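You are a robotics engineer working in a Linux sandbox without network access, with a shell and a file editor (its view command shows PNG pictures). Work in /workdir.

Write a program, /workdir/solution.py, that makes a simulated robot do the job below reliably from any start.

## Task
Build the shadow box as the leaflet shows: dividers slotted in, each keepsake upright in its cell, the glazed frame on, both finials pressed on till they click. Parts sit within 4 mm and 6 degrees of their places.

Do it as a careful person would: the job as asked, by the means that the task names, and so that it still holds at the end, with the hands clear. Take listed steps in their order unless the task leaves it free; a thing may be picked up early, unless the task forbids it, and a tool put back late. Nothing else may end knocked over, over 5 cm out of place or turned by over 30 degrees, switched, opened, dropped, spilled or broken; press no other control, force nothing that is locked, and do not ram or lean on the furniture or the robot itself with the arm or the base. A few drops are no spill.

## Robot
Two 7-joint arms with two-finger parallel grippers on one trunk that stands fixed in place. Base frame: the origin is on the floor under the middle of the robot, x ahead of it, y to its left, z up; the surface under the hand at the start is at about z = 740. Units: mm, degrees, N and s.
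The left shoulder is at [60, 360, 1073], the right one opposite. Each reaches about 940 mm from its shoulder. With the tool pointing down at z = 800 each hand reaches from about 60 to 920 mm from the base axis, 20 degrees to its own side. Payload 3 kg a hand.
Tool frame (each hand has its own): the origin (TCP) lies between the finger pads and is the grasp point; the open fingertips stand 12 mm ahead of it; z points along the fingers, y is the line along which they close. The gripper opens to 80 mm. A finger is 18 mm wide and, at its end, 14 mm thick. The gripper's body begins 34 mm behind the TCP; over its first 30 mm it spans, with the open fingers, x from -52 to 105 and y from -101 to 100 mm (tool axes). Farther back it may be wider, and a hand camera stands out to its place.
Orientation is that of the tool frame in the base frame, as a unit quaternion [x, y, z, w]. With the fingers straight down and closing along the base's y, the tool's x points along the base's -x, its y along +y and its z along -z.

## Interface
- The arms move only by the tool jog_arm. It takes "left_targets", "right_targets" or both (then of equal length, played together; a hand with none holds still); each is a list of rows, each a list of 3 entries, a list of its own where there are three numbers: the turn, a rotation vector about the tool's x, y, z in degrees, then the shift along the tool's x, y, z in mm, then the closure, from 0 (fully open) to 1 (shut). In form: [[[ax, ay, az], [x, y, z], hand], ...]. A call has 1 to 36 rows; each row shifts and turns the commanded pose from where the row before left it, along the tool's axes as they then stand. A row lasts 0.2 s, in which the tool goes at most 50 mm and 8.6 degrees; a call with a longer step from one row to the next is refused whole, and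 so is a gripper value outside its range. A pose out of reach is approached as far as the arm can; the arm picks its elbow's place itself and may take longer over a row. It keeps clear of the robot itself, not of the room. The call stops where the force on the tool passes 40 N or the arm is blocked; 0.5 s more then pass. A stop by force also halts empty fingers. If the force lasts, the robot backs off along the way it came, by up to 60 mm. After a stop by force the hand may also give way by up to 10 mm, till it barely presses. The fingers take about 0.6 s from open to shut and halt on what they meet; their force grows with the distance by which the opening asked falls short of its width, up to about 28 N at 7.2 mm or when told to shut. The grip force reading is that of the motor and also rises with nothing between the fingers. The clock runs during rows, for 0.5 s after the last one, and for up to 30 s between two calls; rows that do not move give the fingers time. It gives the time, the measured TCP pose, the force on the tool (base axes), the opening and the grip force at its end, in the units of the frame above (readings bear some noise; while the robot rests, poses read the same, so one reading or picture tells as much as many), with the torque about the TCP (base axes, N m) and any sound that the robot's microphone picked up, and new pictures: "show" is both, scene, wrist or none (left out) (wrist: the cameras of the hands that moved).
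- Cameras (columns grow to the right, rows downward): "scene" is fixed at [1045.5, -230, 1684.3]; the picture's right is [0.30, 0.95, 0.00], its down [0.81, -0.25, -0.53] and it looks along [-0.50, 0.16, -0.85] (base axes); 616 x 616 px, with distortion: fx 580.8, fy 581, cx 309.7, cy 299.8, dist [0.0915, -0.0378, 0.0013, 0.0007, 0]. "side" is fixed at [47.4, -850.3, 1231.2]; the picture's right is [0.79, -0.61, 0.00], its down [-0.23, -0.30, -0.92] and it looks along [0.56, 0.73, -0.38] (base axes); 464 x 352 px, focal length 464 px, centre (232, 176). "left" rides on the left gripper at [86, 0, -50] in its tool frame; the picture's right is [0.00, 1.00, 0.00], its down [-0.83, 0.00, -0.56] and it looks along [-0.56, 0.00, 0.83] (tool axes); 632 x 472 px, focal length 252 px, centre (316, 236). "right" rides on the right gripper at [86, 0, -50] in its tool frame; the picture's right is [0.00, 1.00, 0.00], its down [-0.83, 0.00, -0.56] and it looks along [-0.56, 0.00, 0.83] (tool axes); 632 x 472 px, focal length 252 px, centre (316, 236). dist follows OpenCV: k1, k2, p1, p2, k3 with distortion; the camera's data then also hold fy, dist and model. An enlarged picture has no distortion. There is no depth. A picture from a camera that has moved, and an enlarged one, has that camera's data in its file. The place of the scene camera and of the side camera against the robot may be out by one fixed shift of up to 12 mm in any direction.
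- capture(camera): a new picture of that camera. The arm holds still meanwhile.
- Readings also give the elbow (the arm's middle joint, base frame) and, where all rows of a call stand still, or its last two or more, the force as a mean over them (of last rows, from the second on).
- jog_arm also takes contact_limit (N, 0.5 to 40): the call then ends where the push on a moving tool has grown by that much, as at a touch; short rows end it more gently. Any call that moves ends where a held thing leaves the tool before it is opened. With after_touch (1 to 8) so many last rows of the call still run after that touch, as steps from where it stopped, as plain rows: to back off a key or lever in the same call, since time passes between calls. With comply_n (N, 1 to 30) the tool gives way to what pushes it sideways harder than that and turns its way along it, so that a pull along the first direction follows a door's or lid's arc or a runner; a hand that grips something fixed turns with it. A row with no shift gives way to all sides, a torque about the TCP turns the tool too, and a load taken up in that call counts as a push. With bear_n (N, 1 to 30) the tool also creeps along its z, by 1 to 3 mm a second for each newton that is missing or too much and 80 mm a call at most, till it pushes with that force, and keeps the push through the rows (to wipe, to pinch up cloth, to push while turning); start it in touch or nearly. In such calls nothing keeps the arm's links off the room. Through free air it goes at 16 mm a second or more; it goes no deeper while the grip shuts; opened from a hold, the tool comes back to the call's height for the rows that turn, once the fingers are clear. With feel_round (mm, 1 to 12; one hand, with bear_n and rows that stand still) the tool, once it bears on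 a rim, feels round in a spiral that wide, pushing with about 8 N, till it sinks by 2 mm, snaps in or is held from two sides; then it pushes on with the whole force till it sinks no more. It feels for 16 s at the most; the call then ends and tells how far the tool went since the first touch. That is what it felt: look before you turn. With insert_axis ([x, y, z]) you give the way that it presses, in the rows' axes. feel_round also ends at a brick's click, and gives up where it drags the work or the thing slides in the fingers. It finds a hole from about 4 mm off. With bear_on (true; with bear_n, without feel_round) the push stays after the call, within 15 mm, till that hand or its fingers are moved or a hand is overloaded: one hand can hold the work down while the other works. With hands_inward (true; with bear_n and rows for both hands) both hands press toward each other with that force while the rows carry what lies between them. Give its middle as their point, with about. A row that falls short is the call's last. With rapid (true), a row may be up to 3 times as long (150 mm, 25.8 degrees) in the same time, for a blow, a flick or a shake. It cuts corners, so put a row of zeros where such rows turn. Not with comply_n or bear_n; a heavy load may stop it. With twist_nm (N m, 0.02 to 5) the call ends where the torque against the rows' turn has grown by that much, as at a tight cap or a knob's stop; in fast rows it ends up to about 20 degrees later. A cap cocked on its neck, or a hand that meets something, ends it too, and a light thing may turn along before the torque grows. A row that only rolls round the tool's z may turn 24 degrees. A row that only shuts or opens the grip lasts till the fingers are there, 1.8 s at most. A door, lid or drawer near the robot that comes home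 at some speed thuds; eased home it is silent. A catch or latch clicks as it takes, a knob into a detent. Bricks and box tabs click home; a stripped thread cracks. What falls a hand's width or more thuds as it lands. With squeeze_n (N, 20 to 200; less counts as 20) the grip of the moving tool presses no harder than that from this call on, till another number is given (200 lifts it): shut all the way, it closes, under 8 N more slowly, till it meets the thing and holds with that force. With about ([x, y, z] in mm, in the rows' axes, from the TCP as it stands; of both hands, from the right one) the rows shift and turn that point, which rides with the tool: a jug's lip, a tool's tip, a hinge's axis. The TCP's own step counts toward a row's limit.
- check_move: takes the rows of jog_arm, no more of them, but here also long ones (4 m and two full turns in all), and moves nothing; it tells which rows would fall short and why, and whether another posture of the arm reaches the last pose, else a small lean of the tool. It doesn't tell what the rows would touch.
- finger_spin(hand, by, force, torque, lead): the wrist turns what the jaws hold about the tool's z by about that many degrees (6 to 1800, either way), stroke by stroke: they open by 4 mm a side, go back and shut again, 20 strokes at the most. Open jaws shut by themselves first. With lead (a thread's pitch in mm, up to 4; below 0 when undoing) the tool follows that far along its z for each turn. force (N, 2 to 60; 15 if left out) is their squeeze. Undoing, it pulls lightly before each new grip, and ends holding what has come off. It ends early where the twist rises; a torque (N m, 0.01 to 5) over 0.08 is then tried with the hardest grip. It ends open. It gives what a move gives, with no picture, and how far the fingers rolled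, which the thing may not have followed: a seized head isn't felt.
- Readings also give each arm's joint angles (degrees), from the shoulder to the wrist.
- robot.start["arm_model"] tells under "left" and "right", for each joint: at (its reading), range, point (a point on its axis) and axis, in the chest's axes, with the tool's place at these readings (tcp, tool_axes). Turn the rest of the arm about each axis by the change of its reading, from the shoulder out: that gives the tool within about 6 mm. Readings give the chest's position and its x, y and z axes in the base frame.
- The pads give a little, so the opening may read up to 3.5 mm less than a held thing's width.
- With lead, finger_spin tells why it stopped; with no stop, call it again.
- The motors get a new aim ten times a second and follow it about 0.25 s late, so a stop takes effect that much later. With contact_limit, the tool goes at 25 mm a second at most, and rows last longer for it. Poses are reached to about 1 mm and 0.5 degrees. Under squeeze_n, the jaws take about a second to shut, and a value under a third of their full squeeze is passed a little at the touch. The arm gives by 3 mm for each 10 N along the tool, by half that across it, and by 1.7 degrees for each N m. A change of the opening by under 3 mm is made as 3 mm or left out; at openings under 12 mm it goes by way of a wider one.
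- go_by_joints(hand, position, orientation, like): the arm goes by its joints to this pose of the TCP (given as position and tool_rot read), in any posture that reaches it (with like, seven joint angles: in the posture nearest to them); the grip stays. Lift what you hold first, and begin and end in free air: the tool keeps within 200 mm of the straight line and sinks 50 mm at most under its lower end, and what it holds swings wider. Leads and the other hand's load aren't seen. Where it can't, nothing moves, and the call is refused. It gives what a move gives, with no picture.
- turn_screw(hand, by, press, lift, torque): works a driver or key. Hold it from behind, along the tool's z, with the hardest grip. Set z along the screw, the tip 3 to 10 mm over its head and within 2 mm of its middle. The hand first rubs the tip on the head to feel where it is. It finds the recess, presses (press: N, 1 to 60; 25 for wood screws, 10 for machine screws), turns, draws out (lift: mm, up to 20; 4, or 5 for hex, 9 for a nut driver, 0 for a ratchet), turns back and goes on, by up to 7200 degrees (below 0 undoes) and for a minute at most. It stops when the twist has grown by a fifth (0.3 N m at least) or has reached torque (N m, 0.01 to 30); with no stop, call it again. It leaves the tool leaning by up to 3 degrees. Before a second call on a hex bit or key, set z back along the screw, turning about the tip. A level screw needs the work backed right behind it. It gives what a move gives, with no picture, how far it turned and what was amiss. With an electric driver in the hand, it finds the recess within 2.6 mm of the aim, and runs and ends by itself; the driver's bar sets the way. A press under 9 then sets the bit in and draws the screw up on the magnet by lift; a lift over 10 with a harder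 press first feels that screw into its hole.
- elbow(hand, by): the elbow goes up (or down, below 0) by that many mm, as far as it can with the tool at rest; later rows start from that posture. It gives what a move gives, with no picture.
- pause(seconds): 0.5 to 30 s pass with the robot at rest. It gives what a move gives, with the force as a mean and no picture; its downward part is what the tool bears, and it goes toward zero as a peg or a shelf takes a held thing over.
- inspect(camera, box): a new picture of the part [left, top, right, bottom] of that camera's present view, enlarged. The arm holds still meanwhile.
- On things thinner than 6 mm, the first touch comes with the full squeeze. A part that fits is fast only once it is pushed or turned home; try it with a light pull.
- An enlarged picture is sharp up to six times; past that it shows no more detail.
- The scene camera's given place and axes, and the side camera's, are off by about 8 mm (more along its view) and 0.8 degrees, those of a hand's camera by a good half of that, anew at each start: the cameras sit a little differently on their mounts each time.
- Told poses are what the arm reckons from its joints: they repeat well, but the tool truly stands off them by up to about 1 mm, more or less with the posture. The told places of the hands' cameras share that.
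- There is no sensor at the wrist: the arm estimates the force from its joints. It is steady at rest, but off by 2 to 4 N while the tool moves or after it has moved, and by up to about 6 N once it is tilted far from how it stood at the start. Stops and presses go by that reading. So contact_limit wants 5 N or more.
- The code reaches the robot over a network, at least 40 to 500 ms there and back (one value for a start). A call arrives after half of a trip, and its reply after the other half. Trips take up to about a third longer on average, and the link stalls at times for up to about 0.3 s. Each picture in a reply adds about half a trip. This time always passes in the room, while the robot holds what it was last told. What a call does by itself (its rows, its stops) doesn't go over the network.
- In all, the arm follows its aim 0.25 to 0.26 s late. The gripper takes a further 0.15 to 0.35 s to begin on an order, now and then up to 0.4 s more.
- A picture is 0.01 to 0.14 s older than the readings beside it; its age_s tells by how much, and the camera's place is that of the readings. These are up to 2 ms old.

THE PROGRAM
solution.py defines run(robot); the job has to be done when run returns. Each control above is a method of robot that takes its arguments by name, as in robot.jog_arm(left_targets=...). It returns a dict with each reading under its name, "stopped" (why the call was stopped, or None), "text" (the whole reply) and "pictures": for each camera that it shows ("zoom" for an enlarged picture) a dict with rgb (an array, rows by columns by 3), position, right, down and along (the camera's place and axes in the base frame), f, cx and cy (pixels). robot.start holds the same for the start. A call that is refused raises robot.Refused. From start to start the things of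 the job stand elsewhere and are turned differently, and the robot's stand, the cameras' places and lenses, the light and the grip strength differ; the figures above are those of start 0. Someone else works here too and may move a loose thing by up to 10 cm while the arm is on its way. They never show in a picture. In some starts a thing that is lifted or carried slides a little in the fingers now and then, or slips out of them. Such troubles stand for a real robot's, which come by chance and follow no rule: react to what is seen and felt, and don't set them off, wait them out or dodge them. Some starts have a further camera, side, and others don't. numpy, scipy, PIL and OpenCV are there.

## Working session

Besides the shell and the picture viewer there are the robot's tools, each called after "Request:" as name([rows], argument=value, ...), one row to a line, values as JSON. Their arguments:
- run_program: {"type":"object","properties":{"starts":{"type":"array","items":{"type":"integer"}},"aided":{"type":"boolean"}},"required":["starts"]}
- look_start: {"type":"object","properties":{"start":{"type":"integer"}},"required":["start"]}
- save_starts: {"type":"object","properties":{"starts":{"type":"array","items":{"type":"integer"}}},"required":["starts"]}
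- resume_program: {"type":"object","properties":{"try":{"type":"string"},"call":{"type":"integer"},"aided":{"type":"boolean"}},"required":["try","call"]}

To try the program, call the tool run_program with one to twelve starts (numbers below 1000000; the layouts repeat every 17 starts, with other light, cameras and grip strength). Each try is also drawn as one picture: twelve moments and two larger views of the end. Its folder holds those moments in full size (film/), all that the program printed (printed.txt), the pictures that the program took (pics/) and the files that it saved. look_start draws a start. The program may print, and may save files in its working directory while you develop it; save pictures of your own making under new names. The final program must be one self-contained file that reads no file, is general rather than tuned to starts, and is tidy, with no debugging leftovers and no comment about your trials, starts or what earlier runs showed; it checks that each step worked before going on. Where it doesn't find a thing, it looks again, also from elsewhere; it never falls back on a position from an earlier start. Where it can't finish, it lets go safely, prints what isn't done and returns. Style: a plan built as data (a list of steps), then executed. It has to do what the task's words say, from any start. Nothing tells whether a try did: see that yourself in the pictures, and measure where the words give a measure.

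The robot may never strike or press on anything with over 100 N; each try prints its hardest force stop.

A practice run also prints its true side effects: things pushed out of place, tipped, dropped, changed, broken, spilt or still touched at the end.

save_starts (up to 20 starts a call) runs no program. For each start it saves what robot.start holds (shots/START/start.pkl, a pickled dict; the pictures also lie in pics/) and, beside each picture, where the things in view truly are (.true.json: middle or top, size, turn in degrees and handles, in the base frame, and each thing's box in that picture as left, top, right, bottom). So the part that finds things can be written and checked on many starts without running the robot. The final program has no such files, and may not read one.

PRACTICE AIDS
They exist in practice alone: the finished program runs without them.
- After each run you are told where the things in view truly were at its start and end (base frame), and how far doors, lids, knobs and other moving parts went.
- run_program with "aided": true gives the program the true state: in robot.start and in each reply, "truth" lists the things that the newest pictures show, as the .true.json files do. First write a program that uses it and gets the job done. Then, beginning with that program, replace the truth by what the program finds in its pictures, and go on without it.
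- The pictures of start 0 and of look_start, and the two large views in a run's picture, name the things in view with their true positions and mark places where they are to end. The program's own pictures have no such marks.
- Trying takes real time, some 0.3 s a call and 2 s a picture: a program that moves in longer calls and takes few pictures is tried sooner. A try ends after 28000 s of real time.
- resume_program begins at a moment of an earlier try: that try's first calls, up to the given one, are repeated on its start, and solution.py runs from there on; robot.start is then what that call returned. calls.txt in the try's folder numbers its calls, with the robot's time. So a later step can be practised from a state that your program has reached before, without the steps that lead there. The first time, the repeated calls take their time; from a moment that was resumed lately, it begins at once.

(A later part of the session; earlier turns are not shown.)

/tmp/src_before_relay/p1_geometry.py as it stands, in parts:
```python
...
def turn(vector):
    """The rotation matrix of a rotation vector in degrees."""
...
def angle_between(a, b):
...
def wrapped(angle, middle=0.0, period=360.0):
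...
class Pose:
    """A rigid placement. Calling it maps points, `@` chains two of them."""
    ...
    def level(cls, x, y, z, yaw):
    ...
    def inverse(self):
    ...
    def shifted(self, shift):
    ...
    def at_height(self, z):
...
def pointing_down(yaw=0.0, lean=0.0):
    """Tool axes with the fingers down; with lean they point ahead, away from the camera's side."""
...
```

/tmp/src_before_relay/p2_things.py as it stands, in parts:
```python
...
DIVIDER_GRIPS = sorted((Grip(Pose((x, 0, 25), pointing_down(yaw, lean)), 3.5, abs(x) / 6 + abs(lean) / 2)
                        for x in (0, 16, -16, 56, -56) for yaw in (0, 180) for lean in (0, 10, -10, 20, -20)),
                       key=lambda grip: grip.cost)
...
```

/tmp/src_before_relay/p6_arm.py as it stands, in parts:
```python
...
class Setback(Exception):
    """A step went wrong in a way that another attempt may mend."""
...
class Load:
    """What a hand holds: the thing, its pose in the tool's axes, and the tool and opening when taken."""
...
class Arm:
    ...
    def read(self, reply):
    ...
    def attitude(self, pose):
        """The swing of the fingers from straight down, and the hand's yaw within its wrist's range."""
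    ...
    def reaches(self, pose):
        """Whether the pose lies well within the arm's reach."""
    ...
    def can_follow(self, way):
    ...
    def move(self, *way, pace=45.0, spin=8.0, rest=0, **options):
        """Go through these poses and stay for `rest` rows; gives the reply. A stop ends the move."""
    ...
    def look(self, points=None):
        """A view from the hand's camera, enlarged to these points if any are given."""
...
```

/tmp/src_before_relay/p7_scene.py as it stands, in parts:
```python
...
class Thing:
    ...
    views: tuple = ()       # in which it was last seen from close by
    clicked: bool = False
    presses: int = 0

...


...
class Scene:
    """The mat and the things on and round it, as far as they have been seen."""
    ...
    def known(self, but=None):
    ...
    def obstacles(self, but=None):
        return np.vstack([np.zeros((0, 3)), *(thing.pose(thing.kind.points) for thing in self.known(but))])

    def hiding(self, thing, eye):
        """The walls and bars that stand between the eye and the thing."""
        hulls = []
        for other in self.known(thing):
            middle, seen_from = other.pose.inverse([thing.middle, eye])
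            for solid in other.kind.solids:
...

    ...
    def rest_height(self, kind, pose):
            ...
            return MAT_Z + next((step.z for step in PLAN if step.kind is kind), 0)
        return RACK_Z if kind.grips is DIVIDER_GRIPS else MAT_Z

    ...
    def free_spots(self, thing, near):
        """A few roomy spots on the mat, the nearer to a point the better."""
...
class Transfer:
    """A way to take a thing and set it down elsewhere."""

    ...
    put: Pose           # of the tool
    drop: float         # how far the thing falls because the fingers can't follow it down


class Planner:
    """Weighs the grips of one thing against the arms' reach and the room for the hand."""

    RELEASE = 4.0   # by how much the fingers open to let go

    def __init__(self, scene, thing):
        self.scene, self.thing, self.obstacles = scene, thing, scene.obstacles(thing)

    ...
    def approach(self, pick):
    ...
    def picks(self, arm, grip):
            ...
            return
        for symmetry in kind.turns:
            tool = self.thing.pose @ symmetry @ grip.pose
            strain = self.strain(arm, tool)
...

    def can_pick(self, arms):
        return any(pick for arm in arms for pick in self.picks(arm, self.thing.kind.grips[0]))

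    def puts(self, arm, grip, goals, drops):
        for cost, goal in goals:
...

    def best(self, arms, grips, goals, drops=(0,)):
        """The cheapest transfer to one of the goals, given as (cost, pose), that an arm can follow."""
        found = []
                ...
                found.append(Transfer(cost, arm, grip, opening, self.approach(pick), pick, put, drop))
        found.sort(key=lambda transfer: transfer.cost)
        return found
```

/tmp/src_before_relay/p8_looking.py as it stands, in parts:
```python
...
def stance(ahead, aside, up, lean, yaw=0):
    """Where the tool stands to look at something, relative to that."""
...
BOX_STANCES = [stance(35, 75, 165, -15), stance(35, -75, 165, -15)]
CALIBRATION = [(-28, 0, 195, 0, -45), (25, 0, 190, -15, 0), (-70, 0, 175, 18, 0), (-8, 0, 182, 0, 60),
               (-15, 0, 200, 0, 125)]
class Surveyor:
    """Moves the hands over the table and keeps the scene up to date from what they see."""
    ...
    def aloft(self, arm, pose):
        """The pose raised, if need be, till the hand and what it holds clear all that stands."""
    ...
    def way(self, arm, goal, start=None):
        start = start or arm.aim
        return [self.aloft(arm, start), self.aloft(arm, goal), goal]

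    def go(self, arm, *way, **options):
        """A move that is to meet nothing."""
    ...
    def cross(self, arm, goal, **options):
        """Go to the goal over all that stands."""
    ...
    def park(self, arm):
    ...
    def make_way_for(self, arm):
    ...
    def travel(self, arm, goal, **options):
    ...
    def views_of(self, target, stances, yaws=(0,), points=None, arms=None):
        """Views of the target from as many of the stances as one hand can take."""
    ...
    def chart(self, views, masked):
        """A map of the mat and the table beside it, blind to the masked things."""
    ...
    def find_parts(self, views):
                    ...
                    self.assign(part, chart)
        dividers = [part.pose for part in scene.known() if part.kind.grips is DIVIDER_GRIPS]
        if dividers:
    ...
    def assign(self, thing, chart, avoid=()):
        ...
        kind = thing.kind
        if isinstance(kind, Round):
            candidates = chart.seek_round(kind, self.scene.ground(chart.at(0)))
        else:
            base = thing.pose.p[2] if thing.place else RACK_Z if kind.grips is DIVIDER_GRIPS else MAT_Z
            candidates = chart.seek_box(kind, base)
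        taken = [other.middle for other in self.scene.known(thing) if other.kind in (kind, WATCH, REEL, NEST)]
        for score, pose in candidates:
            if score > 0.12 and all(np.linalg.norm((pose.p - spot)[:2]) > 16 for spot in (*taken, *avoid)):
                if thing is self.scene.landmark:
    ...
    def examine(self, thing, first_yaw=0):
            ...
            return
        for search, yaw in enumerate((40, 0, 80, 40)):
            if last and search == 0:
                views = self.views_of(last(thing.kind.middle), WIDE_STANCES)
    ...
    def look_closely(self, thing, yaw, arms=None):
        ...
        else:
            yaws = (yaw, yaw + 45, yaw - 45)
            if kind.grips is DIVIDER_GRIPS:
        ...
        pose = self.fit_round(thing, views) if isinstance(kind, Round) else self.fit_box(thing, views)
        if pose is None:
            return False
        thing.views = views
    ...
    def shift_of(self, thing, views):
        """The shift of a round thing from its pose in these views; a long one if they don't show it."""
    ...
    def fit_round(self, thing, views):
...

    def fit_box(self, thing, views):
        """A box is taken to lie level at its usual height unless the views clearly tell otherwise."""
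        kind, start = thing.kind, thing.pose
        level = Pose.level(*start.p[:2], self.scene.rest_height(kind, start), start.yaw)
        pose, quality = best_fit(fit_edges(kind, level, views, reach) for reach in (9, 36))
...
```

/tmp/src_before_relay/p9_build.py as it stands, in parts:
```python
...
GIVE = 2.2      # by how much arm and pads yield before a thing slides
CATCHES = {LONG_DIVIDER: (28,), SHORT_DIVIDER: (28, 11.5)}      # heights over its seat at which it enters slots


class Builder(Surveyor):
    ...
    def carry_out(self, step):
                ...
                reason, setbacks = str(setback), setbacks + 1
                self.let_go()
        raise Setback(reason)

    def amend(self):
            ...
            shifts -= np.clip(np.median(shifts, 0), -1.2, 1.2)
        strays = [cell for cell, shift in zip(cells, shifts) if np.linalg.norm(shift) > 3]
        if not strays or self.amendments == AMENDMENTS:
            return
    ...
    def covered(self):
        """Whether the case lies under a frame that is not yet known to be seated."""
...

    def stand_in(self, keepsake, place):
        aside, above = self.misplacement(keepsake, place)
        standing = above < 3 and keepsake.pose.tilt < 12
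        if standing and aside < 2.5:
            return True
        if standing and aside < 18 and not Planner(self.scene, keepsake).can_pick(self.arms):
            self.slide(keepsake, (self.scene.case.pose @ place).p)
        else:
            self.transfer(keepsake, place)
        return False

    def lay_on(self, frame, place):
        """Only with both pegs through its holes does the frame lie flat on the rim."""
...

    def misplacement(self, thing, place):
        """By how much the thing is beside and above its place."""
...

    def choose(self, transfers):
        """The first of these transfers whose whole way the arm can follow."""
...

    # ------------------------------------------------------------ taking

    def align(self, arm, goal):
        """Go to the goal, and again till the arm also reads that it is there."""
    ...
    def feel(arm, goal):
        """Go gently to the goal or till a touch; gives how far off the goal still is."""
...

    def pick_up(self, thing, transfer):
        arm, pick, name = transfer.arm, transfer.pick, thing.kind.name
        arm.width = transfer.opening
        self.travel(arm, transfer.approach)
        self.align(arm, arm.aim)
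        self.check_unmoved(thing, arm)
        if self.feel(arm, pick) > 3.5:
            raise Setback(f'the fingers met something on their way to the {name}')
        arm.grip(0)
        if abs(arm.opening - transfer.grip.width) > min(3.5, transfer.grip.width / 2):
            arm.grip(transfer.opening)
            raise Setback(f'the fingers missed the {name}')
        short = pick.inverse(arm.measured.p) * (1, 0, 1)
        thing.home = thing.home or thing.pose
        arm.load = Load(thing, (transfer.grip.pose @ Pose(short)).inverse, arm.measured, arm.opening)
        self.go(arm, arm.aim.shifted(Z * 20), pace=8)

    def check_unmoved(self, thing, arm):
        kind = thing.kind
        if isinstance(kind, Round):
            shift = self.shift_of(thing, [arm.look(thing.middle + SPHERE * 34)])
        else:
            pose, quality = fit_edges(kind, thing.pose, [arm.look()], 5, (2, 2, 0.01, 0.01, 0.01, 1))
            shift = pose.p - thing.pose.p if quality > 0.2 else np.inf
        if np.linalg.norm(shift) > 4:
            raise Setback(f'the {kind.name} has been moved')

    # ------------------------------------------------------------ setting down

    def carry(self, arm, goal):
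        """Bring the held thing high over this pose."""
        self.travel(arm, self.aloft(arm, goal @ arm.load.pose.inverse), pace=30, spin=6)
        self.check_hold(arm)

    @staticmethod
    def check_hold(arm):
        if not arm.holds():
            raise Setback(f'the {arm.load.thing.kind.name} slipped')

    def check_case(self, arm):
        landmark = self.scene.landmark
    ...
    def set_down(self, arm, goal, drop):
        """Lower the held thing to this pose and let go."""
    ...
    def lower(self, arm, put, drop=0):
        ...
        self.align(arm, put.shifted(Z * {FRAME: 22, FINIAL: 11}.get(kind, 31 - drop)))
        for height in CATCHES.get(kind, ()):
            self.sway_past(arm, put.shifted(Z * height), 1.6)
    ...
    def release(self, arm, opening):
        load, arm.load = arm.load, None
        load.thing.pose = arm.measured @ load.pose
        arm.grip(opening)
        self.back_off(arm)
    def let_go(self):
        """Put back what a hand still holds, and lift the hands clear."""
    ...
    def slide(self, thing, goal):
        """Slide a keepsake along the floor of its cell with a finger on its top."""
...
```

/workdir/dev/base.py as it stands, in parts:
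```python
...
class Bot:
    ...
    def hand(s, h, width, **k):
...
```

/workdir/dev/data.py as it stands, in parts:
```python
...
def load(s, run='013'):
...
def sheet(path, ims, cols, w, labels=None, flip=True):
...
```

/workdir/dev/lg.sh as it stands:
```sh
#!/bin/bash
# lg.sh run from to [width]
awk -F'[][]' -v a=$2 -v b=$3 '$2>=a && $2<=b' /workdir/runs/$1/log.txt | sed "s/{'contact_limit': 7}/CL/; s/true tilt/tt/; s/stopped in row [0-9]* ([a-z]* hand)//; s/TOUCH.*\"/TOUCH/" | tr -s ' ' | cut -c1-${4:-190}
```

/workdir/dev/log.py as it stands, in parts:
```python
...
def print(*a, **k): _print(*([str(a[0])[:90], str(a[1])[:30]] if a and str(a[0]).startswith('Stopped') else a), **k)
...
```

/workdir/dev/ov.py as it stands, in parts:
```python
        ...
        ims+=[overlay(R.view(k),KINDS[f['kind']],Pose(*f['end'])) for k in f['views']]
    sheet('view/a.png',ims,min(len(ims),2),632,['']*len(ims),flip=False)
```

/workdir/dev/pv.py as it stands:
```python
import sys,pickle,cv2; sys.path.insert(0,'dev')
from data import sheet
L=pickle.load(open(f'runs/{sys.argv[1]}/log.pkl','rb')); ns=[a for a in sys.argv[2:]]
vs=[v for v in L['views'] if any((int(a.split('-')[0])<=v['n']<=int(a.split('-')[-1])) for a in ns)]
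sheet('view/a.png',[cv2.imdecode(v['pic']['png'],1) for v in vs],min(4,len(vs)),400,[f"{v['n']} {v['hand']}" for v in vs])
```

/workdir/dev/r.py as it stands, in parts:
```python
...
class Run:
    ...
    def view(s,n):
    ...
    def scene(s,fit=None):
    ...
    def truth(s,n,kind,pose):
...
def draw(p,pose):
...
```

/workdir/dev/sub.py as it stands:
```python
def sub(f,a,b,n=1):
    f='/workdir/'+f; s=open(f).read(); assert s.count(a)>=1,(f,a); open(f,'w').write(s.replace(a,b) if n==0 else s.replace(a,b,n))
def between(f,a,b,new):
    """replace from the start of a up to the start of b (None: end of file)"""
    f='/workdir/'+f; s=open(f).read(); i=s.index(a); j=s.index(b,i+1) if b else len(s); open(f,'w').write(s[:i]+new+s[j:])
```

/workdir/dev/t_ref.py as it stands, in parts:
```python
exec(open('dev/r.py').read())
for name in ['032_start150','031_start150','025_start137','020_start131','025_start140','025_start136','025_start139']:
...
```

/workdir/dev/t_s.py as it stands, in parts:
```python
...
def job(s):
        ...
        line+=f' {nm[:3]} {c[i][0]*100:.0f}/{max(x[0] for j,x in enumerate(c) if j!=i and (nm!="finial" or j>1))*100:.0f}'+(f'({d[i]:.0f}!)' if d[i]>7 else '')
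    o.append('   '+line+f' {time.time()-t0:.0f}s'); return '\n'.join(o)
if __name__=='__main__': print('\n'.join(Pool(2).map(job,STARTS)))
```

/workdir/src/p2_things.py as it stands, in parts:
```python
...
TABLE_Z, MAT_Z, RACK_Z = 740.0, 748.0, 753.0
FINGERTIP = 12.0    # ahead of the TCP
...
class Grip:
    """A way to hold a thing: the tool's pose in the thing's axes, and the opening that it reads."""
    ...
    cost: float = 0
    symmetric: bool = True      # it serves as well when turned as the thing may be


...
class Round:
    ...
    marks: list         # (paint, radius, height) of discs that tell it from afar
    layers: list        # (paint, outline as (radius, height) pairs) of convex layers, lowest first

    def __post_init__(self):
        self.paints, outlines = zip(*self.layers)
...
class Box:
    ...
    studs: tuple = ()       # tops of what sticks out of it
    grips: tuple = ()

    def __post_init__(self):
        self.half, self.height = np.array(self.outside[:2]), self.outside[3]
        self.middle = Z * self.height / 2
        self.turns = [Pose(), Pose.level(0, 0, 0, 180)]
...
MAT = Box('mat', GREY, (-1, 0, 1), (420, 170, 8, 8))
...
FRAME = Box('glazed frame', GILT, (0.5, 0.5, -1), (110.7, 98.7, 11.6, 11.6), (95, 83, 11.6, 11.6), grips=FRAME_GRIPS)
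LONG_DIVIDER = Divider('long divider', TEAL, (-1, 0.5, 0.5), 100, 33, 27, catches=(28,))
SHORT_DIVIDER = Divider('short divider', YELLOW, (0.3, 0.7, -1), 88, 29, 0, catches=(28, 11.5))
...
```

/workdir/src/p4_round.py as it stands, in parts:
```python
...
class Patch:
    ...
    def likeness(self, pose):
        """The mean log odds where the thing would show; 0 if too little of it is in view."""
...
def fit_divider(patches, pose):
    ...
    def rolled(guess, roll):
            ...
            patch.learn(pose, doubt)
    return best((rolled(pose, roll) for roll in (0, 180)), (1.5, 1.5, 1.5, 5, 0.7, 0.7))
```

```bash
cd /workdir; cat > /tmp/e1.py <<'EOF'
exec(open('/workdir/dev/sub.py').read())
P2,P7,P8,P9='src/p2_things.py','src/p7_scene.py','src/p8_looking.py','src/p9_build.py'
sub(P2,"    symmetric: bool = True      # it serves as well when turned as the thing may be\n",
       "    improvised: bool = False    # it suits the thing only as that lies now, and its width is a guess\n")
sub(P2,'''    grips: tuple = ()

    def __post_init__(self):
        self.half''','''    grips: tuple = ()
    catches = relays = ()

    def __post_init__(self):
        self.half''')
sub(P2,'''    layers: list        # (paint, outline as (radius, height) pairs) of convex layers, lowest first
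''','''    layers: list        # (paint, outline as (radius, height) pairs) of convex layers, lowest first
    catches = ()
''')
# ---- scene
sub(P7,"RACK_Z if kind.grips is DIVIDER_GRIPS else MAT_Z","RACK_Z if isinstance(kind, Divider) else MAT_Z")
sub(P7,'''    clicked: bool = False
''','''    astray: bool = False    # it may have fallen or been knocked
    clicked: bool = False
''')
sub(P7,'''        return np.vstack([np.zeros((0, 3)), *(thing.pose(thing.kind.points) for thing in self.known(but))])
''','''        rim = self.mat(MAT.points) if self.mat else np.zeros((0, 3))
        return np.vstack([rim, *(thing.pose(thing.kind.points) for thing in self.known(but))])
''')
sub(P7,'''        """The walls and bars that stand between the eye and the thing."""
        hulls = []
        for other in self.known(thing):
''','''        """The walls and bars that stand between the eye and the thing, and a divider's twin."""
        hulls = []
        for other in self.known(thing):
            if other.kind is thing.kind and isinstance(other.kind, Divider):
                hulls.append(other.pose(other.kind.hull + np.sign(other.kind.hull - other.kind.middle)))
''')
sub(P7,'''    drop: float         # how far the thing falls because the fingers can't follow it down
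''','''    drop: float = 0     # how far the thing falls because the fingers can't follow it down
    handed: object = None   # the transfer by which the other hand brings it to the pick
''')
sub(P7,'''    RELEASE = 4.0   # by how much the fingers open to let go
''','''    RELEASE = 4.0   # by how much the fingers open to let go
    MEETING = np.array([520.0, 0.0, 960.0])     # where a thing goes from hand to hand
''')
sub(P7,"        for symmetry in kind.turns:\n            tool = self.thing.pose @ symmetry @ grip.pose","        for symmetry in [Pose()] if grip.improvised else kind.turns:\n            tool = self.thing.pose @ symmetry @ grip.pose")
between(P7,"    def can_pick(self, arms):","    def puts(",'''    def pinches(self):
        """Grips from above that close on the thing whichever way it lies."""
        pose, grips = self.thing.pose, []
        for yaw, lean, along, depth in itertools.product(range(0, 360, 15), (0, 20, -20), (0, 4, -4), (4, 0)):
            R = pointing_down(yaw, lean)
            tool = Pose(self.thing.middle + R @ (along, 0, depth - FINGERTIP), R)
            x, y, z = tool.inverse(pose(self.thing.kind.points)).T
            between = y[(np.abs(x) < 9) & (z < FINGERTIP - 1)]
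            if len(between):
                centred = pose.inverse @ tool @ Pose(Y * (between.min() + between.max()) / 2)
                grips.append(Grip(centred, np.ptp(between) - 1, np.ptp(between) + abs(along) - depth, True))
        return sorted(grips, key=lambda grip: grip.cost)

    def resting(self, near, tilts):
        """Goals, as (cost, pose), on free spots of the mat with one of these tilts."""
        kind, goals = self.thing.kind, []
        for rank, spot in enumerate(self.scene.free_spots(self.thing, near)):
            for tilt, symmetry in itertools.product(tilts, kind.turns[::2]):
                pose = symmetry @ Pose(R=turn(Y * tilt))
                shift = spot - Z * pose(kind.points)[:, 2].min() - pose(kind.middle) * (1, 1, 0)
                goals.append((2 * rank + abs(tilt), pose.shifted(shift)))
        return goals

''')
between(P7,"        found.sort(key=lambda transfer: transfer.cost)",None,'''        return sorted(found, key=lambda transfer: transfer.cost)

    def relays(self, arms, goals):
        """Transfers, cheapest first, in which the thing is turned over by going from hand to hand."""
        kind, found = self.thing.kind, []
        offers = [Pose(self.MEETING - R @ kind.middle, R) for R in kind.offers]
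        for grips, (giver, taker), offer in itertools.product(kind.relays, (arms, arms[::-1]), offers):
            (giving, taking), (given, taken) = grips, (offer @ grip.pose for grip in grips)
            if not all(arm.reaches(tool) and tool(-Z * 100)[1] * arm.side > 30
                       for arm, tool in ((giver, given), (taker, taken))):
                continue
            picks = sorted(self.picks(giver, giving), key=lambda pick: pick[0])[:2]
            puts = sorted(self.puts(taker, taking, goals, (0,)), key=lambda put: put[0])[:2] if picks else []
            for (first, pick, opening), (second, put, _) in itertools.product(picks, puts):
                handed = Transfer(0, giver, giving, opening, self.approach(pick), pick, given)
                roll = abs(giver.attitude(given)[3] - giver.attitude(pick)[3])
                found.append(Transfer(giving.cost + first + second + roll / 100, taker, taking, taking.width + 22,
                                      taken @ Pose(-Z * 90), taken, put, handed=handed))
        return sorted(found, key=lambda transfer: transfer.cost)
''')
sub(P7,'''"""The cheapest transfer to one of the goals, given as (cost, pose), that an arm can follow."""''','''"""Transfers, cheapest first, to one of the goals, which are given as (cost, pose)."""''')
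# ---- looking
sub(P8,"if part.kind.grips is DIVIDER_GRIPS]","if isinstance(part.kind, Divider)]")
sub(P8,'''        else:
            base = thing.pose.p[2] if thing.place else RACK_Z if kind.grips is DIVIDER_GRIPS else MAT_Z
            candidates = chart.seek_box(kind, base)
''','''        elif isinstance(kind, Divider):
            candidates = chart.seek_divider(kind) if thing.astray else chart.seek_box(kind, RACK_Z)
        else:
            candidates = chart.seek_box(kind, thing.pose.p[2] if thing.place else MAT_Z)
''')
sub(P8,"np.linalg.norm((pose.p - spot)[:2]) > 16","np.linalg.norm((pose(kind.middle) - spot)[:2]) > 16")
sub(P8,'''            return
        for search, yaw in''','''            return
        thing.astray = True
        for search, yaw in''')
between(P8,"            yaws = (yaw, yaw + 45, yaw - 45)","        if pose is None:\n            return False",'''            yaws, stances = (yaw, yaw + 45, yaw - 45), BOX_STANCES
            if isinstance(kind, Divider):
                yaws = sorted((wrapped(thing.pose.yaw + flip) for flip in (0, 180)), key=abs)
                stances = ASTRAY_STANCES if thing.astray else BOX_STANCES
            surroundings = thing.pose(kind.hull + (15 + 20 * thing.astray) * np.sign(kind.hull - kind.middle))
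            views = self.views_of(thing.middle, stances, yaws, surroundings, arms)
        if len(views) < 2:
            return False
        if isinstance(kind, Round):
            pose = self.fit_round(thing, views)
        elif isinstance(kind, Divider) and thing.astray:
            pose = self.fit_divider(thing, views)
        else:
            pose = self.fit_box(thing, thing.pose, views)
''')
sub(P8,"CALIBRATION = [","ASTRAY_STANCES = [stance(35, 100, 150, -15), stance(70, 0, 165, -15), stance(35, -100, 150, -15)]\nCALIBRATION = [")
sub(P8,'''    def fit_box(self, thing, views):
        """A box is taken to lie level at its usual height unless the views clearly tell otherwise."""
        kind, start = thing.kind, thing.pose
''','''    def fit_divider(self, thing, views):
        """A divider that has gone astray is found by its colour; if it stands, its edges then tell more."""
        patches = self.patches(thing, views, 30)
        pose = fit_divider(patches, thing.pose)
        if np.median([patch.likeness(pose) for patch in patches]) < 1.2:
            return None
        return pose.tilt < 15 and self.fit_box(thing, pose, views) or pose

    def fit_box(self, thing, start, views):
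        """A box is taken to lie level at its usual height unless the views clearly tell otherwise."""
        kind = thing.kind
''')
sub(P8,'''        start = start or arm.aim
        return [self.aloft(arm, start), self.aloft(arm, goal), goal]
''','''        """Up, across and down; a hand that tips far does so at the height of the higher end."""
        ends = [self.aloft(arm, pose) for pose in (start or arm.aim, goal)]
        if angle_between(*(end.R[:, 2] for end in ends)) > 40:
            ends = [end.at_height(max(end.p[2] for end in ends)) for end in ends]
        return [*ends, goal]
''')
# ---- building
sub(P9,"CATCHES = {LONG_DIVIDER: (28,), SHORT_DIVIDER: (28, 11.5)}      # heights over its seat at which it enters slots\n","")
sub(P9,"CATCHES.get(kind, ())","kind.catches")
sub(P9,'''                self.let_go()
        raise Setback(reason)''','''                self.let_go()
                thing.astray = True
        raise Setback(reason)''')
sub(P9,'''        strays = [cell for cell, shift in zip(cells, shifts) if np.linalg.norm(shift) > 3]
''','''        strays = [(step, part) for (step, part), shift in zip(cells, shifts) if np.linalg.norm(shift) > 3
                  and not (self.look_closely(part, 0) and self.stands(part, step.place, 3))]
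''')
between(P9,"    def stand_in(self","    def lay_on(",'''    def stand_in(self, keepsake, place):
        if self.stands(keepsake, place, 2.5):
            return True
        if self.stands(keepsake, place, 18) and not self.plan(keepsake, place):
            self.slide(keepsake, (self.scene.case.pose @ place).p)
        else:
            self.transfer(keepsake, place)
        return False

''')
sub(P9,'''    def misplacement(self, thing, place):''','''    def stands(self, keepsake, place, tolerance):
        aside, above = self.misplacement(keepsake, place)
        return aside < tolerance and above < 3 and keepsake.pose.tilt < 12

    def misplacement(self, thing, place):''')
between(P9,"    def choose(self","    # ------------------------------------------------------------ taking",'''    def feasible(self, transfer):
        """Whether the arms can follow the whole way."""
        arm = transfer.arm
        self.make_way_for(arm)
        way = [*self.way(arm, transfer.approach), transfer.pick, *self.way(arm, transfer.put, transfer.pick)]
        return arm.can_follow(way) and (not transfer.handed or self.feasible(transfer.handed))

    def choose(self, transfers):
        return next(filter(self.feasible, transfers[:30]), None)

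    def plan(self, thing, place):
        """A transfer that takes the thing straight to its place, if there is one."""
        kind, planner = thing.kind, Planner(self.scene, thing)
        goals = [(0, self.scene.case.pose @ place @ symmetry) for symmetry in kind.turns]
        drops = range(0, 28, 2) if isinstance(kind, Round) else (0,)
        transfer = thing.pose.tilt < 45 and self.choose(planner.best(self.arms, kind.grips, goals, drops))
        return transfer or isinstance(kind, Divider) and self.choose(planner.relays(self.arms, goals))

    def detours(self, thing, near):
        """Lists of transfers, the most useful first, that set the thing on the mat as nearly upright as can be."""
        kind, tilt, planner = thing.kind, thing.pose.tilt, Planner(self.scene, thing)
        if tilt < 45:
            yield planner.best(self.arms, kind.grips, planner.resting(near, [0]))
        if isinstance(kind, Round):
            if tilt > 125:
                yield planner.relays(self.arms, planner.resting(near, [0]))
            if tilt > 45:
                yield planner.best(self.arms, kind.turning_grips, planner.resting(thing.middle, range(-110, 111, 10)))
            yield planner.best(self.arms, planner.pinches(), planner.resting(thing.middle, [tilt]))

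    def transfer(self, thing, place):
        """Bring the thing to its place, or else to a spot from where that can be done."""
        case, transfer = self.scene.case, self.plan(thing, place)
        if not transfer:
            return self.set_aside(thing, (case.pose @ place).p * (1, 0.5, 1) - X * 150)
        arm = transfer.arm
        in_case = case.pose.inverse @ transfer.put @ transfer.grip.pose.inverse
        if not self.covered():
            # The same hand, turned the same way, shares its errors between looking and placing.
            self.look_closely(self.scene.landmark, arm.attitude(transfer.put)[3], [arm])
        self.pick_up(thing, transfer)
        self.carry(arm, case.pose @ in_case)
        if thing.kind is not FRAME:
            self.check_case(arm)
        clicks = arm.clicks
        self.set_down(arm, case.pose @ in_case, transfer.drop)
        thing.clicked = arm.clicks > clicks

    def set_aside(self, thing, near):
        transfer = next(filter(None, map(self.choose, self.detours(thing, near))), None)
        if not transfer:
            raise Setback(f'no hand can get at the {thing.kind.name}')
        goal = transfer.put @ transfer.grip.pose.inverse
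        self.pick_up(thing, transfer)
        self.carry(transfer.arm, goal)
        self.set_down(transfer.arm, goal, 0)

''')
between(P9,"    def pick_up(self","    def check_unmoved(",'''    def pick_up(self, thing, transfer):
        if transfer.handed:
            return self.take_over(thing, transfer)
        arm = transfer.arm
        arm.width = transfer.opening
        self.travel(arm, transfer.approach)
        self.align(arm, arm.aim)
        self.check_unmoved(thing, arm)
        self.seize(thing, transfer)
        thing.home = thing.home or thing.pose
        self.go(arm, arm.aim.shifted(Z * 20), pace=8)

    def take_over(self, thing, transfer):
        """The other hand picks the thing up and holds it out; this one takes it from there."""
        giver, arm = transfer.handed.arm, transfer.arm
        self.pick_up(thing, transfer.handed)
        self.carry(giver, transfer.pick @ transfer.grip.pose.inverse)
        self.align(giver, giver.aim)
        arm.width = transfer.opening
        try:
            self.cross(arm, transfer.approach)
            self.align(arm, transfer.pick @ Pose(-Z * 35))
            self.seize(thing, transfer)
        except Setback:
            arm.move(transfer.approach)
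            self.park(arm)
            raise
        arm.load.origin, giver.load = transfer.put, None
        giver.grip(transfer.handed.grip.width + 15)
        self.go(giver, giver.aim @ Pose(-Z * 90), pace=15)

    def seize(self, thing, transfer):
        """Feel the way to the pick and close the fingers."""
        arm, grip, name = transfer.arm, transfer.grip, thing.kind.name
        if self.feel(arm, transfer.pick) > 3.5:
            raise Setback(f'the fingers met something on their way to the {name}')
        arm.grip(0)
        if abs(arm.opening - grip.width) > min(10 if grip.improvised else 3.5, grip.width / 2):
            arm.grip(transfer.opening)
            raise Setback(f'the fingers missed the {name}')
        short = transfer.pick.inverse(arm.measured.p) * (1, 0, 1)
        arm.load = Load(thing, (grip.pose @ Pose(short)).inverse, arm.measured, arm.opening)

''')
sub(P9,'''        if isinstance(kind, Round):
            shift = self.shift_of(thing, [arm.look(thing.middle + SPHERE * 34)])
''','''        if isinstance(kind, Round) or isinstance(kind, Divider) and thing.astray:
            shift = self.shift_of(thing, [arm.look(thing.middle + SPHERE * (kind.radius + 14))])
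''')
sub(P9,'''        load.thing.pose = arm.measured @ load.pose
''','''        load.thing.pose, load.thing.astray = arm.measured @ load.pose, False
''')
sub('dev/r.py','p.SIZE','p.size')
EOF
python /tmp/e1.py && python dev/mk.py && grep -n "34" src/p9* /tmp/src_before_relay/p9*
```

```text
/tmp/src_before_relay/p9_build.py:232:            shift = self.shift_of(thing, [arm.look(thing.middle + SPHERE * 34)])
```

```bash
cd /workdir; cat > /tmp/e2.py <<'EOF'
exec(open('/workdir/dev/sub.py').read())
P4,P9='src/p4_round.py','src/p9_build.py'
sub(P9,'''        kind, planner = thing.kind, Planner(self.scene, thing)
        goals = [(0, self.scene.case.pose @ place @ symmetry) for symmetry in kind.turns]
        drops = range(0, 28, 2) if isinstance(kind, Round) else (0,)
        transfer = thing.pose.tilt < 45 and self.choose(planner.best(self.arms, kind.grips, goals, drops))
        return transfer or isinstance(kind, Divider) and self.choose(planner.relays(self.arms, goals))
''','''        kind, planner = thing.kind, Planner(self.scene, thing)
        goals = [(0, self.scene.case.pose @ place @ symmetry) for symmetry in kind.turns]
        if isinstance(kind, Box):
            return (self.choose(planner.best(self.arms, kind.grips, goals))
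                    or self.choose(planner.relays(self.arms, goals)))
        if thing.pose.tilt < 45:
            return self.choose(planner.best(self.arms, kind.grips, goals, range(0, 28, 2)))
        return None
''')
sub('src/p2_things.py',"catches = relays = ()","catches = relays = offers = ()")
sub(P4,'''    return best((rolled(pose, roll) for roll in (0, 180)), (1.5, 1.5, 1.5, 5, 0.7, 0.7))''',
'''    either_way = [guess for guess in (pose, rolled(pose, 180)) if guess.tilt < 140]
    return best(either_way, (1.5, 1.5, 1.5, 5, 0.7, 0.7))''')
EOF
python /tmp/e2.py; for r in "164 84 110" "154 213 230" "167 201 218"; do set -- $r; dev/lg.sh 035_start$1 $2 $3 150 | grep -v -E 'align|elbow|jog' | head -12; python - <<EOF
import pickle
L=pickle.load(open('runs/035_start$1/log.pkl','rb')); print([v['n'] for v in L['views'] if $2<=v['n']<=$3+60])
EOF
done
```

```text
[85] picked w 3.6 short [-0.1 0. -0.4]
[86] SETBACK : the held thing left the tool; the commanded pose is now the measured one
[93] edges case [91, 93] shift [ 0.9 -1.3 -0. ] -0.05 tilt 0.0 q 0.49 ERR [ 0.3 -0.8 0.5] tt 0 yaw -90.0
[93] edges case [91, 93] shift [ 0.9 -1.3 -0. ] -0.06 tilt 0.0 q 0.49 ERR [ 0.3 -0.8 0.5] tt 0 yaw -90.0
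[93] examined case [540.8 -50.9 748. ] yaw -89.6 tilt 0.0 ERR [ 0.3 -0.8 0.5] tt 0 yaw -90.0
[98] edges long divider [96, 98] shift [4.8 3.2 0. ] 0.42 tilt 0.0 q 0.36 ERR [-12.2 -65.1 -16.5] tt 90 yaw -90.0
[98] edges long divider [96, 98] shift [14.5 0.6 0. ] -6.39 tilt 0.0 q 0.24 ERR [ -2.6 -67.8 -16.5] tt 90 yaw -90.0
[98] edges long divider [96, 98] shift [ 3. -1. -0.4] 0.46 tilt 0.6 q 0.24 ERR [-14.1 -69.5 -22.9] tt 90 yaw -90.0
[98] edges long divider [96, 98] shift [4.5 3.5 4.4] 2.15 tilt 1.6 q 0.34 ERR [ -7.7 -61.3 -12.1] tt 90 yaw -90.0
[103] assign long divider True [573.2 127.9 753. ] yaw 96.0 tilt 0.0
[108] edges long divider [106, 108] shift [ 4.4 -10.4 0. ] -0.17 tilt 0.0 q 0.14 ERR [ -7.4 64.5 -17.5] tt 90 yaw -90.0
[108] edges long divider [106, 108] shift [ -7.1 -13.7 -0. ] 9.20 tilt 0.0 q 0.17 ERR [-19. 61.2 -17.5] tt 90 yaw -90.0
[91, 93, 96, 98, 101, 103, 106, 108, 111, 113, 119, 122, 125, 128, 133, 136, 139, 142, 145, 147, 150, 152, 155, 157, 163, 166, 169]
[214] picked w 3.5 short [-0.4 0. -0.4]
[215] SETBACK : the held thing left the tool; the commanded pose is now the measured one
[222] edges case [220, 222] shift [ 0.1 0.2 -0. ] 0.02 tilt 0.0 q 0.78 ERR [ 1.2 -0.2 0.5] tt 0 yaw -90.0
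[222] edges case [220, 222] shift [ 0.1 0.2 -0. ] 0.02 tilt 0.0 q 0.78 ERR [ 1.2 -0.2 0.5] tt 0 yaw -90.0
[222] examined case [591.7 0.8 748. ] yaw -89.8 tilt 0.0 ERR [ 1.2 -0.2 0.5] tt 0 yaw -90.0
[228] edges short divider [226, 228] shift [ 0.2 3.5 -0. ] -2.25 tilt 0.0 q 0.14 ERR [ 9. -20.4 1.5] tt 90 yaw -76.0
[228] edges short divider [226, 228] shift [-3.3 10.7 -0. ] -3.53 tilt 0.0 q 0.11 ERR [ 5.5 -13.1 1.5] tt 90 yaw -76.0
[228] edges short divider [226, 228] shift [1.9 0.4 0.2] -2.21 tilt 0.3 q 0.15 ERR [ 10.7 -23.3 -3.3] tt 90 yaw -76.0
[228] edges short divider [226, 228] shift [-2. 2.5 0.7] -2.07 tilt 0.3 q 0.16 ERR [ 6.9 -17.7 2.2] tt 90 yaw -76.0
[220, 222, 226, 228, 231, 233, 236, 238, 241, 243, 249, 252, 255, 258, 263, 266, 269, 272, 275, 277, 280, 282, 285, 287]
[202] picked w 3.4 short [ 0.1 0. -0.2]
[203] SETBACK : the held thing left the tool; the commanded pose is now the measured one
[210] edges case [208, 210] shift [ 0.1 -0. -0. ] -0.05 tilt 0.0 q 0.67 ERR [-1.3 0.2 0.5] tt 0 yaw -90.0
[210] edges case [208, 210] shift [ 0.1 -0. -0. ] -0.05 tilt 0.0 q 0.67 ERR [-1.3 0.2 0.5] tt 0 yaw -90.0
[210] examined case [488.2 0.1 748. ] yaw -89.5 tilt 0.0 ERR [-1.3 0.2 0.5] tt 0 yaw -90.0
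[216] edges short divider [214, 216] shift [-1.3 2.8 -0. ] 2.73 tilt 0.0 q 0.32 ERR [-11.1 -34.4 0.5] tt 0 yaw -89.0
[216] edges short divider [214, 216] shift [ 8.9 0.9 -0. ] -10.79 tilt 0.0 q 0.41 ERR [ -0.9 -36.3 0.5] tt 0 yaw -89.0
[216] edges short divider [214, 216] shift [ 5. -3.2 5.1] 8.47 tilt 2.1 q 0.28 ERR [ -4.9 -39.9 0.6] tt 0 yaw -89.0
[216] edges short divider [214, 216] shift [ 0.3 -6.1 -0.5] -0.10 tilt 0.4 q 0.47 ERR [ -0.7 -42.3 -0. ] tt 0 yaw -89.0
[216] examined short divider [560.1 234.7 753. ] yaw -88.9 tilt 0.0 ERR [ -0.9 -36.3 0.5] tt 0 yaw -89.0
[216] misplacement [390.7 1. ]
[208, 210, 214, 216, 220, 222, 225, 230, 269, 271, 275, 277]
```

```bash
cd /workdir; cat > dev/td.py <<'EOF'
exec(open('dev/r.py').read())
ims=[]
for name,step,wide,close in (('035_start164',0,[101,103],[106,108]),('035_start154',2,[231,233],[226,228]),('035_start167',2,[214,216],[214,216])):
    R=Run(name); n,st=max((s for s in R.L['states'].values() if s[0]<close[0]),key=lambda s:s[0])
    S=Surveyor.__new__(Surveyor); S.scene=sc=Scene(); sc.mat=Pose(*st['mat'])
    for t,(p,q) in zip((sc.case,sc.rack,*sc.parts),st['things']): t.pose,t.place=p and Pose(*p),q and Pose(*q)
    kind=PLAN[step].kind; goal=(sc.case.pose@PLAN[step].place).p
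    th=min([p for p in sc.parts if p.kind is kind and not p.place],key=lambda p:np.linalg.norm(p.middle-goal)); th.astray=True
    t0=time.time()
    ch=S.chart([R.view(n) for n in wide],[o for o in sc.known(th) if o is not sc.case and o is not sc.rack])
    c=ch.seek_divider(kind); print(name,f'{time.time()-t0:.0f}s',[(round(float(s),2),p(kind.middle).round().tolist(),round(p.yaw),round(p.tilt)) for s,p in c[:4]])
    th.pose=c[0][1]; V=[R.view(n) for n in close]; t0=time.time()
    P=S.patches(th,V,30); pose=fit_divider(P,th.pose); e,t=R.truth(close[-1],kind,pose)
    print(f'  {time.time()-t0:.0f}s err',e,f'yaw {pose.yaw:.1f} tilt {pose.tilt:.1f}',t['yaw'],t['tilt'],np.array([p.likeness(pose) for p in P]))
    ims+=[draw(p,pose) for p in P]
sheet('view/a.png',ims,3,450,['']*len(ims))
EOF
python dev/td.py
```

```text
035_start164 6s [(0.95, [585.0, 52.0, 784.0], 90, 90), (0.67, [587.0, 58.0, 766.0], 93, 90), (0.56, [587.0, 62.0, 750.0], 99, 90), (0.55, [585.0, 36.0, 750.0], 99, 90)]
  2s err [ 1.  -1.  -0.5] yaw 91.0 tilt 94.3 -90.0 90 [1.5 1.6]
035_start154 9s [(0.9, [663.0, 222.0, 766.0], 105, 90), (0.81, [661.0, 226.0, 750.0], 105, 90), (0.79, [661.0, 222.0, 784.0], 105, 90), (0.53, [651.0, 250.0, 750.0], 96, 90)]
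  2s err [ 0.5 -0.4  0.1] yaw 104.3 tilt 87.5 -76.0 90 [2.6 2.8]
035_start167 9s [(0.77, [559.0, 275.0, 766.0], 93, 0), (0.62, [559.0, 249.0, 766.0], 93, 0), (0.61, [559.0, 301.0, 766.0], 93, 0), (0.39, [563.0, 265.0, 750.0], 90, 90)]
  2s err [-1.6  5.9  0.5] yaw 91.1 tilt 0.8 -89.0 0 [0.4 1. ]
```

View /workdir/view/a.png

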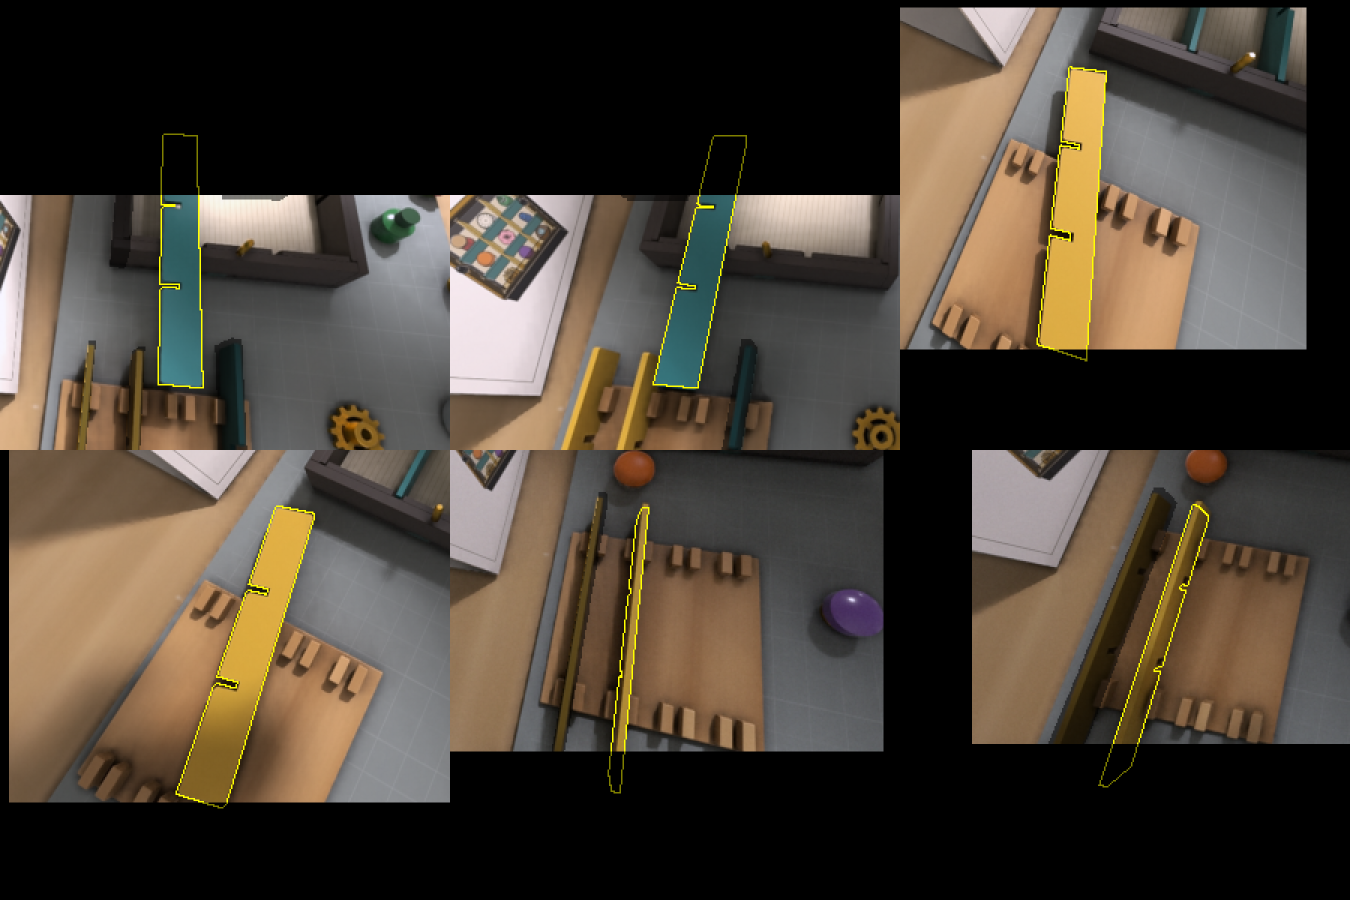

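```bash
cd /workdir; cat > /tmp/e2.py <<'EOF'
exec(open('/workdir/dev/sub.py').read())
P8,P9='src/p8_looking.py','src/p9_build.py'
between(P8,"        if np.median([patch.likeness(pose) for patch in patches]) < 1.2:\n            return None\n        return pose.tilt","    def fit_box(",'''        if pose.tilt < 15 and (standing := self.fit_box(thing, pose, views)):
            return standing
        return pose if np.median([patch.likeness(pose) for patch in patches]) > 1 else None

''')
sub(P9,"isinstance(kind, Divider) and thing.astray:\n            shift","isinstance(kind, Divider) and thing.pose.tilt > 15:\n            shift")
EOF
python /tmp/e2.py; cat > dev/td2.py <<'EOF'
exec(open('dev/r.py').read())
rng=np.random.default_rng(0)
for name in sys.argv[1:]:
    R=Run(name); seen=set()
    for f in R.fits:
        if 'divider' not in f['kind'] or len(f['views'])<2 or tuple(f['views']) in seen: continue
        seen.add(tuple(f['views'])); close=f['views']
        step,(n,st)=max(((k,s) for k,s in R.L['states'].items() if s[0]<close[0]),key=lambda s:s[1][0])
        S=Surveyor.__new__(Surveyor); S.scene=sc=Scene(); sc.mat=Pose(*st['mat'])
        for t,(p,q) in zip((sc.case,sc.rack,*sc.parts),st['things']): t.pose,t.place=p and Pose(*p),q and Pose(*q)
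        kind=PLAN[step].kind; goal=(sc.case.pose@PLAN[step].place).p
        th=min([p for p in sc.parts if p.kind is kind and not p.place],key=lambda p:np.linalg.norm(p.middle-goal)); th.astray=True
        th.pose=Pose(*f['start'])@Pose.level(*rng.normal(size=2)*(8,3),0,rng.normal()*2); V=[R.view(n) for n in close]
        raw=fit_divider(S.patches(th,V,30),th.pose); pose=S.fit_divider(th,V)
        print(name[-3:],close[0],kind.name[:5],'raw',R.truth(close[-1],kind,raw)[0],f'{raw.tilt:.0f}', pose and (R.truth(close[-1],kind,pose)[0],round(pose.tilt)))
        if len(seen)>=8: break
EOF
python dev/td2.py 035_start167 035_start158 > /tmp/a.txt & python dev/td2.py 035_start160 035_start166 > /tmp/b.txt; wait; cat /tmp/a.txt /tmp/b.txt | sed 's/array//'
```

```text
167 67 long  raw [-1.1  0.2  0.3] 0 (([-1.3, -0.1,  0.5]), 0)
167 102 long  raw [-0.9 -0.4 -0.2] 0 (([-0.7, -1.3,  0.5]), 0)
167 108 long  raw [-1.5  0.   0.1] 1 (([-1.6, -0.1,  0.5]), 0)
167 143 long  raw [-0.9 -0.1  0.2] 0 None
167 181 long  raw [-0.9 -0.2  0.3] 0 (([-1. , -1.8,  0.5]), 0)
167 187 short raw [-0.9 -0.4  1.1] 0 (([-1.2, -0.6,  0.5]), 0)
167 214 short raw [-1.5  0.2  0.7] 0 (([-1.5,  0.7,  0.5]), 0)
167 275 short raw [-1.   1.   1.1] 0 (([-1. ,  0.8,  0.5]), 0)
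158 69 long  raw [ 0.8 -0.6  0.2] 0 (([ 0.8, -0.6,  0.5]), 0)
158 106 long  raw [ 0.5 -1.6  0. ] 1 (([ 0.2, -0.3,  0.5]), 0)
158 111 long  raw [ 0.3 -0.7 -0.1] 0 (([ 0.4, -0.3,  0.5]), 0)
158 149 long  raw [ 1.1 -1.4  0.1] 1 (([ 0.8, -1.7,  0.5]), 0)
158 154 short raw [ 1.1 -0.9  1.2] 0 (([ 1.2, -0.9,  0.5]), 0)
158 190 short raw [0.2 0.4 0.8] 1 (([0.4, 0.2, 0.5]), 0)
158 195 short raw [ 1.  -1.1  1.2] 0 (([ 1. , -1.8,  0.5]), 0)
158 233 short raw [ 1.5 -0.4  1.9] 1 (([ 1.2, -0.5,  0.5]), 0)
160 67 long  raw [-0.2 -0.5  0. ] 0 (([-0.3, -0.8,  0.5]), 0)
160 105 long  raw [ 0.4 -0.7  0.4] 0 (([ 0.4, -2.5,  0.5]), 0)
160 111 long  raw [ 0.2 -0.4 -0.1] 0 (([-0. , -0.9,  0.5]), 0)
160 149 long  raw [ 0.4 -0.6 -0.1] 0 (([ 0.4, -2.2,  0.5]), 0)
160 155 short raw [ 0.1 -0.9  0.5] 0 (([ 0. , -0.7,  0.5]), 0)
160 192 short raw [-0.6 -0.4  1.2] 0 (([ 0.7, -0.5,  0.5]), 0)
160 198 short raw [-0.1 -0.1  1.3] 0 (([-0.2, -0.9,  0.5]), 0)
160 238 short raw [-0.4 -0.3  1.2] 0 (([ 0.5, -0.5,  0.5]), 0)
166 67 long  raw [ 0.8 -1.6  0.1] 0 (([ 0.7, -1.4,  0.5]), 0)
166 101 long  raw [ 0.2 -0.6  0.8] 1 (([ 0.1, -2.5,  0.5]), 0)
166 107 long  raw [ 0.7 -0.3  0.2] 0 (([ 0.6, -1. ,  0.5]), 0)
166 144 long  raw [ 0.8 -1.5  0.3] 1 (([ 0.8, -2.7,  0.5]), 0)
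166 150 short raw [ 0.8 -1.1  0.7] 0 (([ 0.7, -0.6,  0.5]), 0)
166 190 short raw [ 3.  -0.2  1.6] 0 (([ 1.5, -0.5,  0.5]), 0)
166 196 short raw [ 0.3 -0.8  0.7] 0 (([ 0.2, -0.4,  0.5]), 0)
166 234 short raw [ 1.3 -0.4  1.9] 1 (([-0.4, -0.7,  0.5]), 0)
```

```bash
cd /workdir; dev/lg.sh 035_start167 140 182 150 | grep -v -E 'align|elbow|jog' | head -14; sed -i 's/raw=fit_divider(S.patches(th,V,30),th.pose)/P=S.patches(th,V,30); raw=fit_divider(P,th.pose); print(np.array([p.likeness(raw) for p in P]),end=" ")/' dev/td2.py; python dev/td2.py 035_start167 | cut -c1-40; python dev/pv.py 035_start167 141-143 179-181
```

```text
[140] edges case [138, 140] shift [-0.8 0.3 -0. ] 0.06 tilt 0.0 q 0.53 ERR [-1.6 0.2 0.5] tt 0 yaw -90.0
[140] edges case [138, 140] shift [-0.8 0.3 -0. ] 0.07 tilt 0.0 q 0.53 ERR [-1.6 0.2 0.5] tt 0 yaw -90.0
[140] examined case [487.9 0.1 748. ] yaw -89.5 tilt 0.0 ERR [-1.6 0.2 0.5] tt 0 yaw -90.0
[145] edges long divider [143, 145] shift [-1.1 -0.6 -0. ] 0.26 tilt 0.0 q 0.38 ERR [-1.1 -0.9 0.5] tt 0 yaw -90.0
[145] edges long divider [143, 145] shift [-1.1 -0.6 -0. ] 0.25 tilt 0.0 q 0.38 ERR [-1.1 -0.9 0.5] tt 0 yaw -90.0
[145] edges long divider [143, 145] shift [-1.6 -1.1 -2.3] -0.45 tilt 1.6 q 0.52 ERR [-1.6 -1.8 -1.7] tt 0 yaw -90.0
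[145] edges long divider [143, 145] shift [-0.6 -0.5 -2.2] -0.71 tilt 1.6 q 0.51 ERR [-1.7 -1.8 -1.7] tt 0 yaw -90.0
[150] assign long divider False [460. -0.3 754.1] yaw -89.6 tilt 0.2
[150] assign long divider False [460. -0.3 754.1] yaw -89.6 tilt 0.2
[178] assign long divider True [458.9 3.1 753. ] yaw 90.0 tilt 0.0
[0.8 0.8] 167 67 long  raw [-1.1  0.2  0
[0.8 0.8] 167 102 long  raw [-0.9 -0.4 -
[0.8 0.8] 167 108 long  raw [-1.5  0.   
[0.8 0.8] 167 143 long  raw [-0.9 -0.1  
[0.9 0.9] 167 181 long  raw [-0.9 -0.2  
[1.1 1.2] 167 187 short raw [-0.9 -0.4  
[0.6 1.4] 167 214 short raw [-1.5  0.2  
[1.1 1.1] 167 275 short raw [-1.   1.   
```

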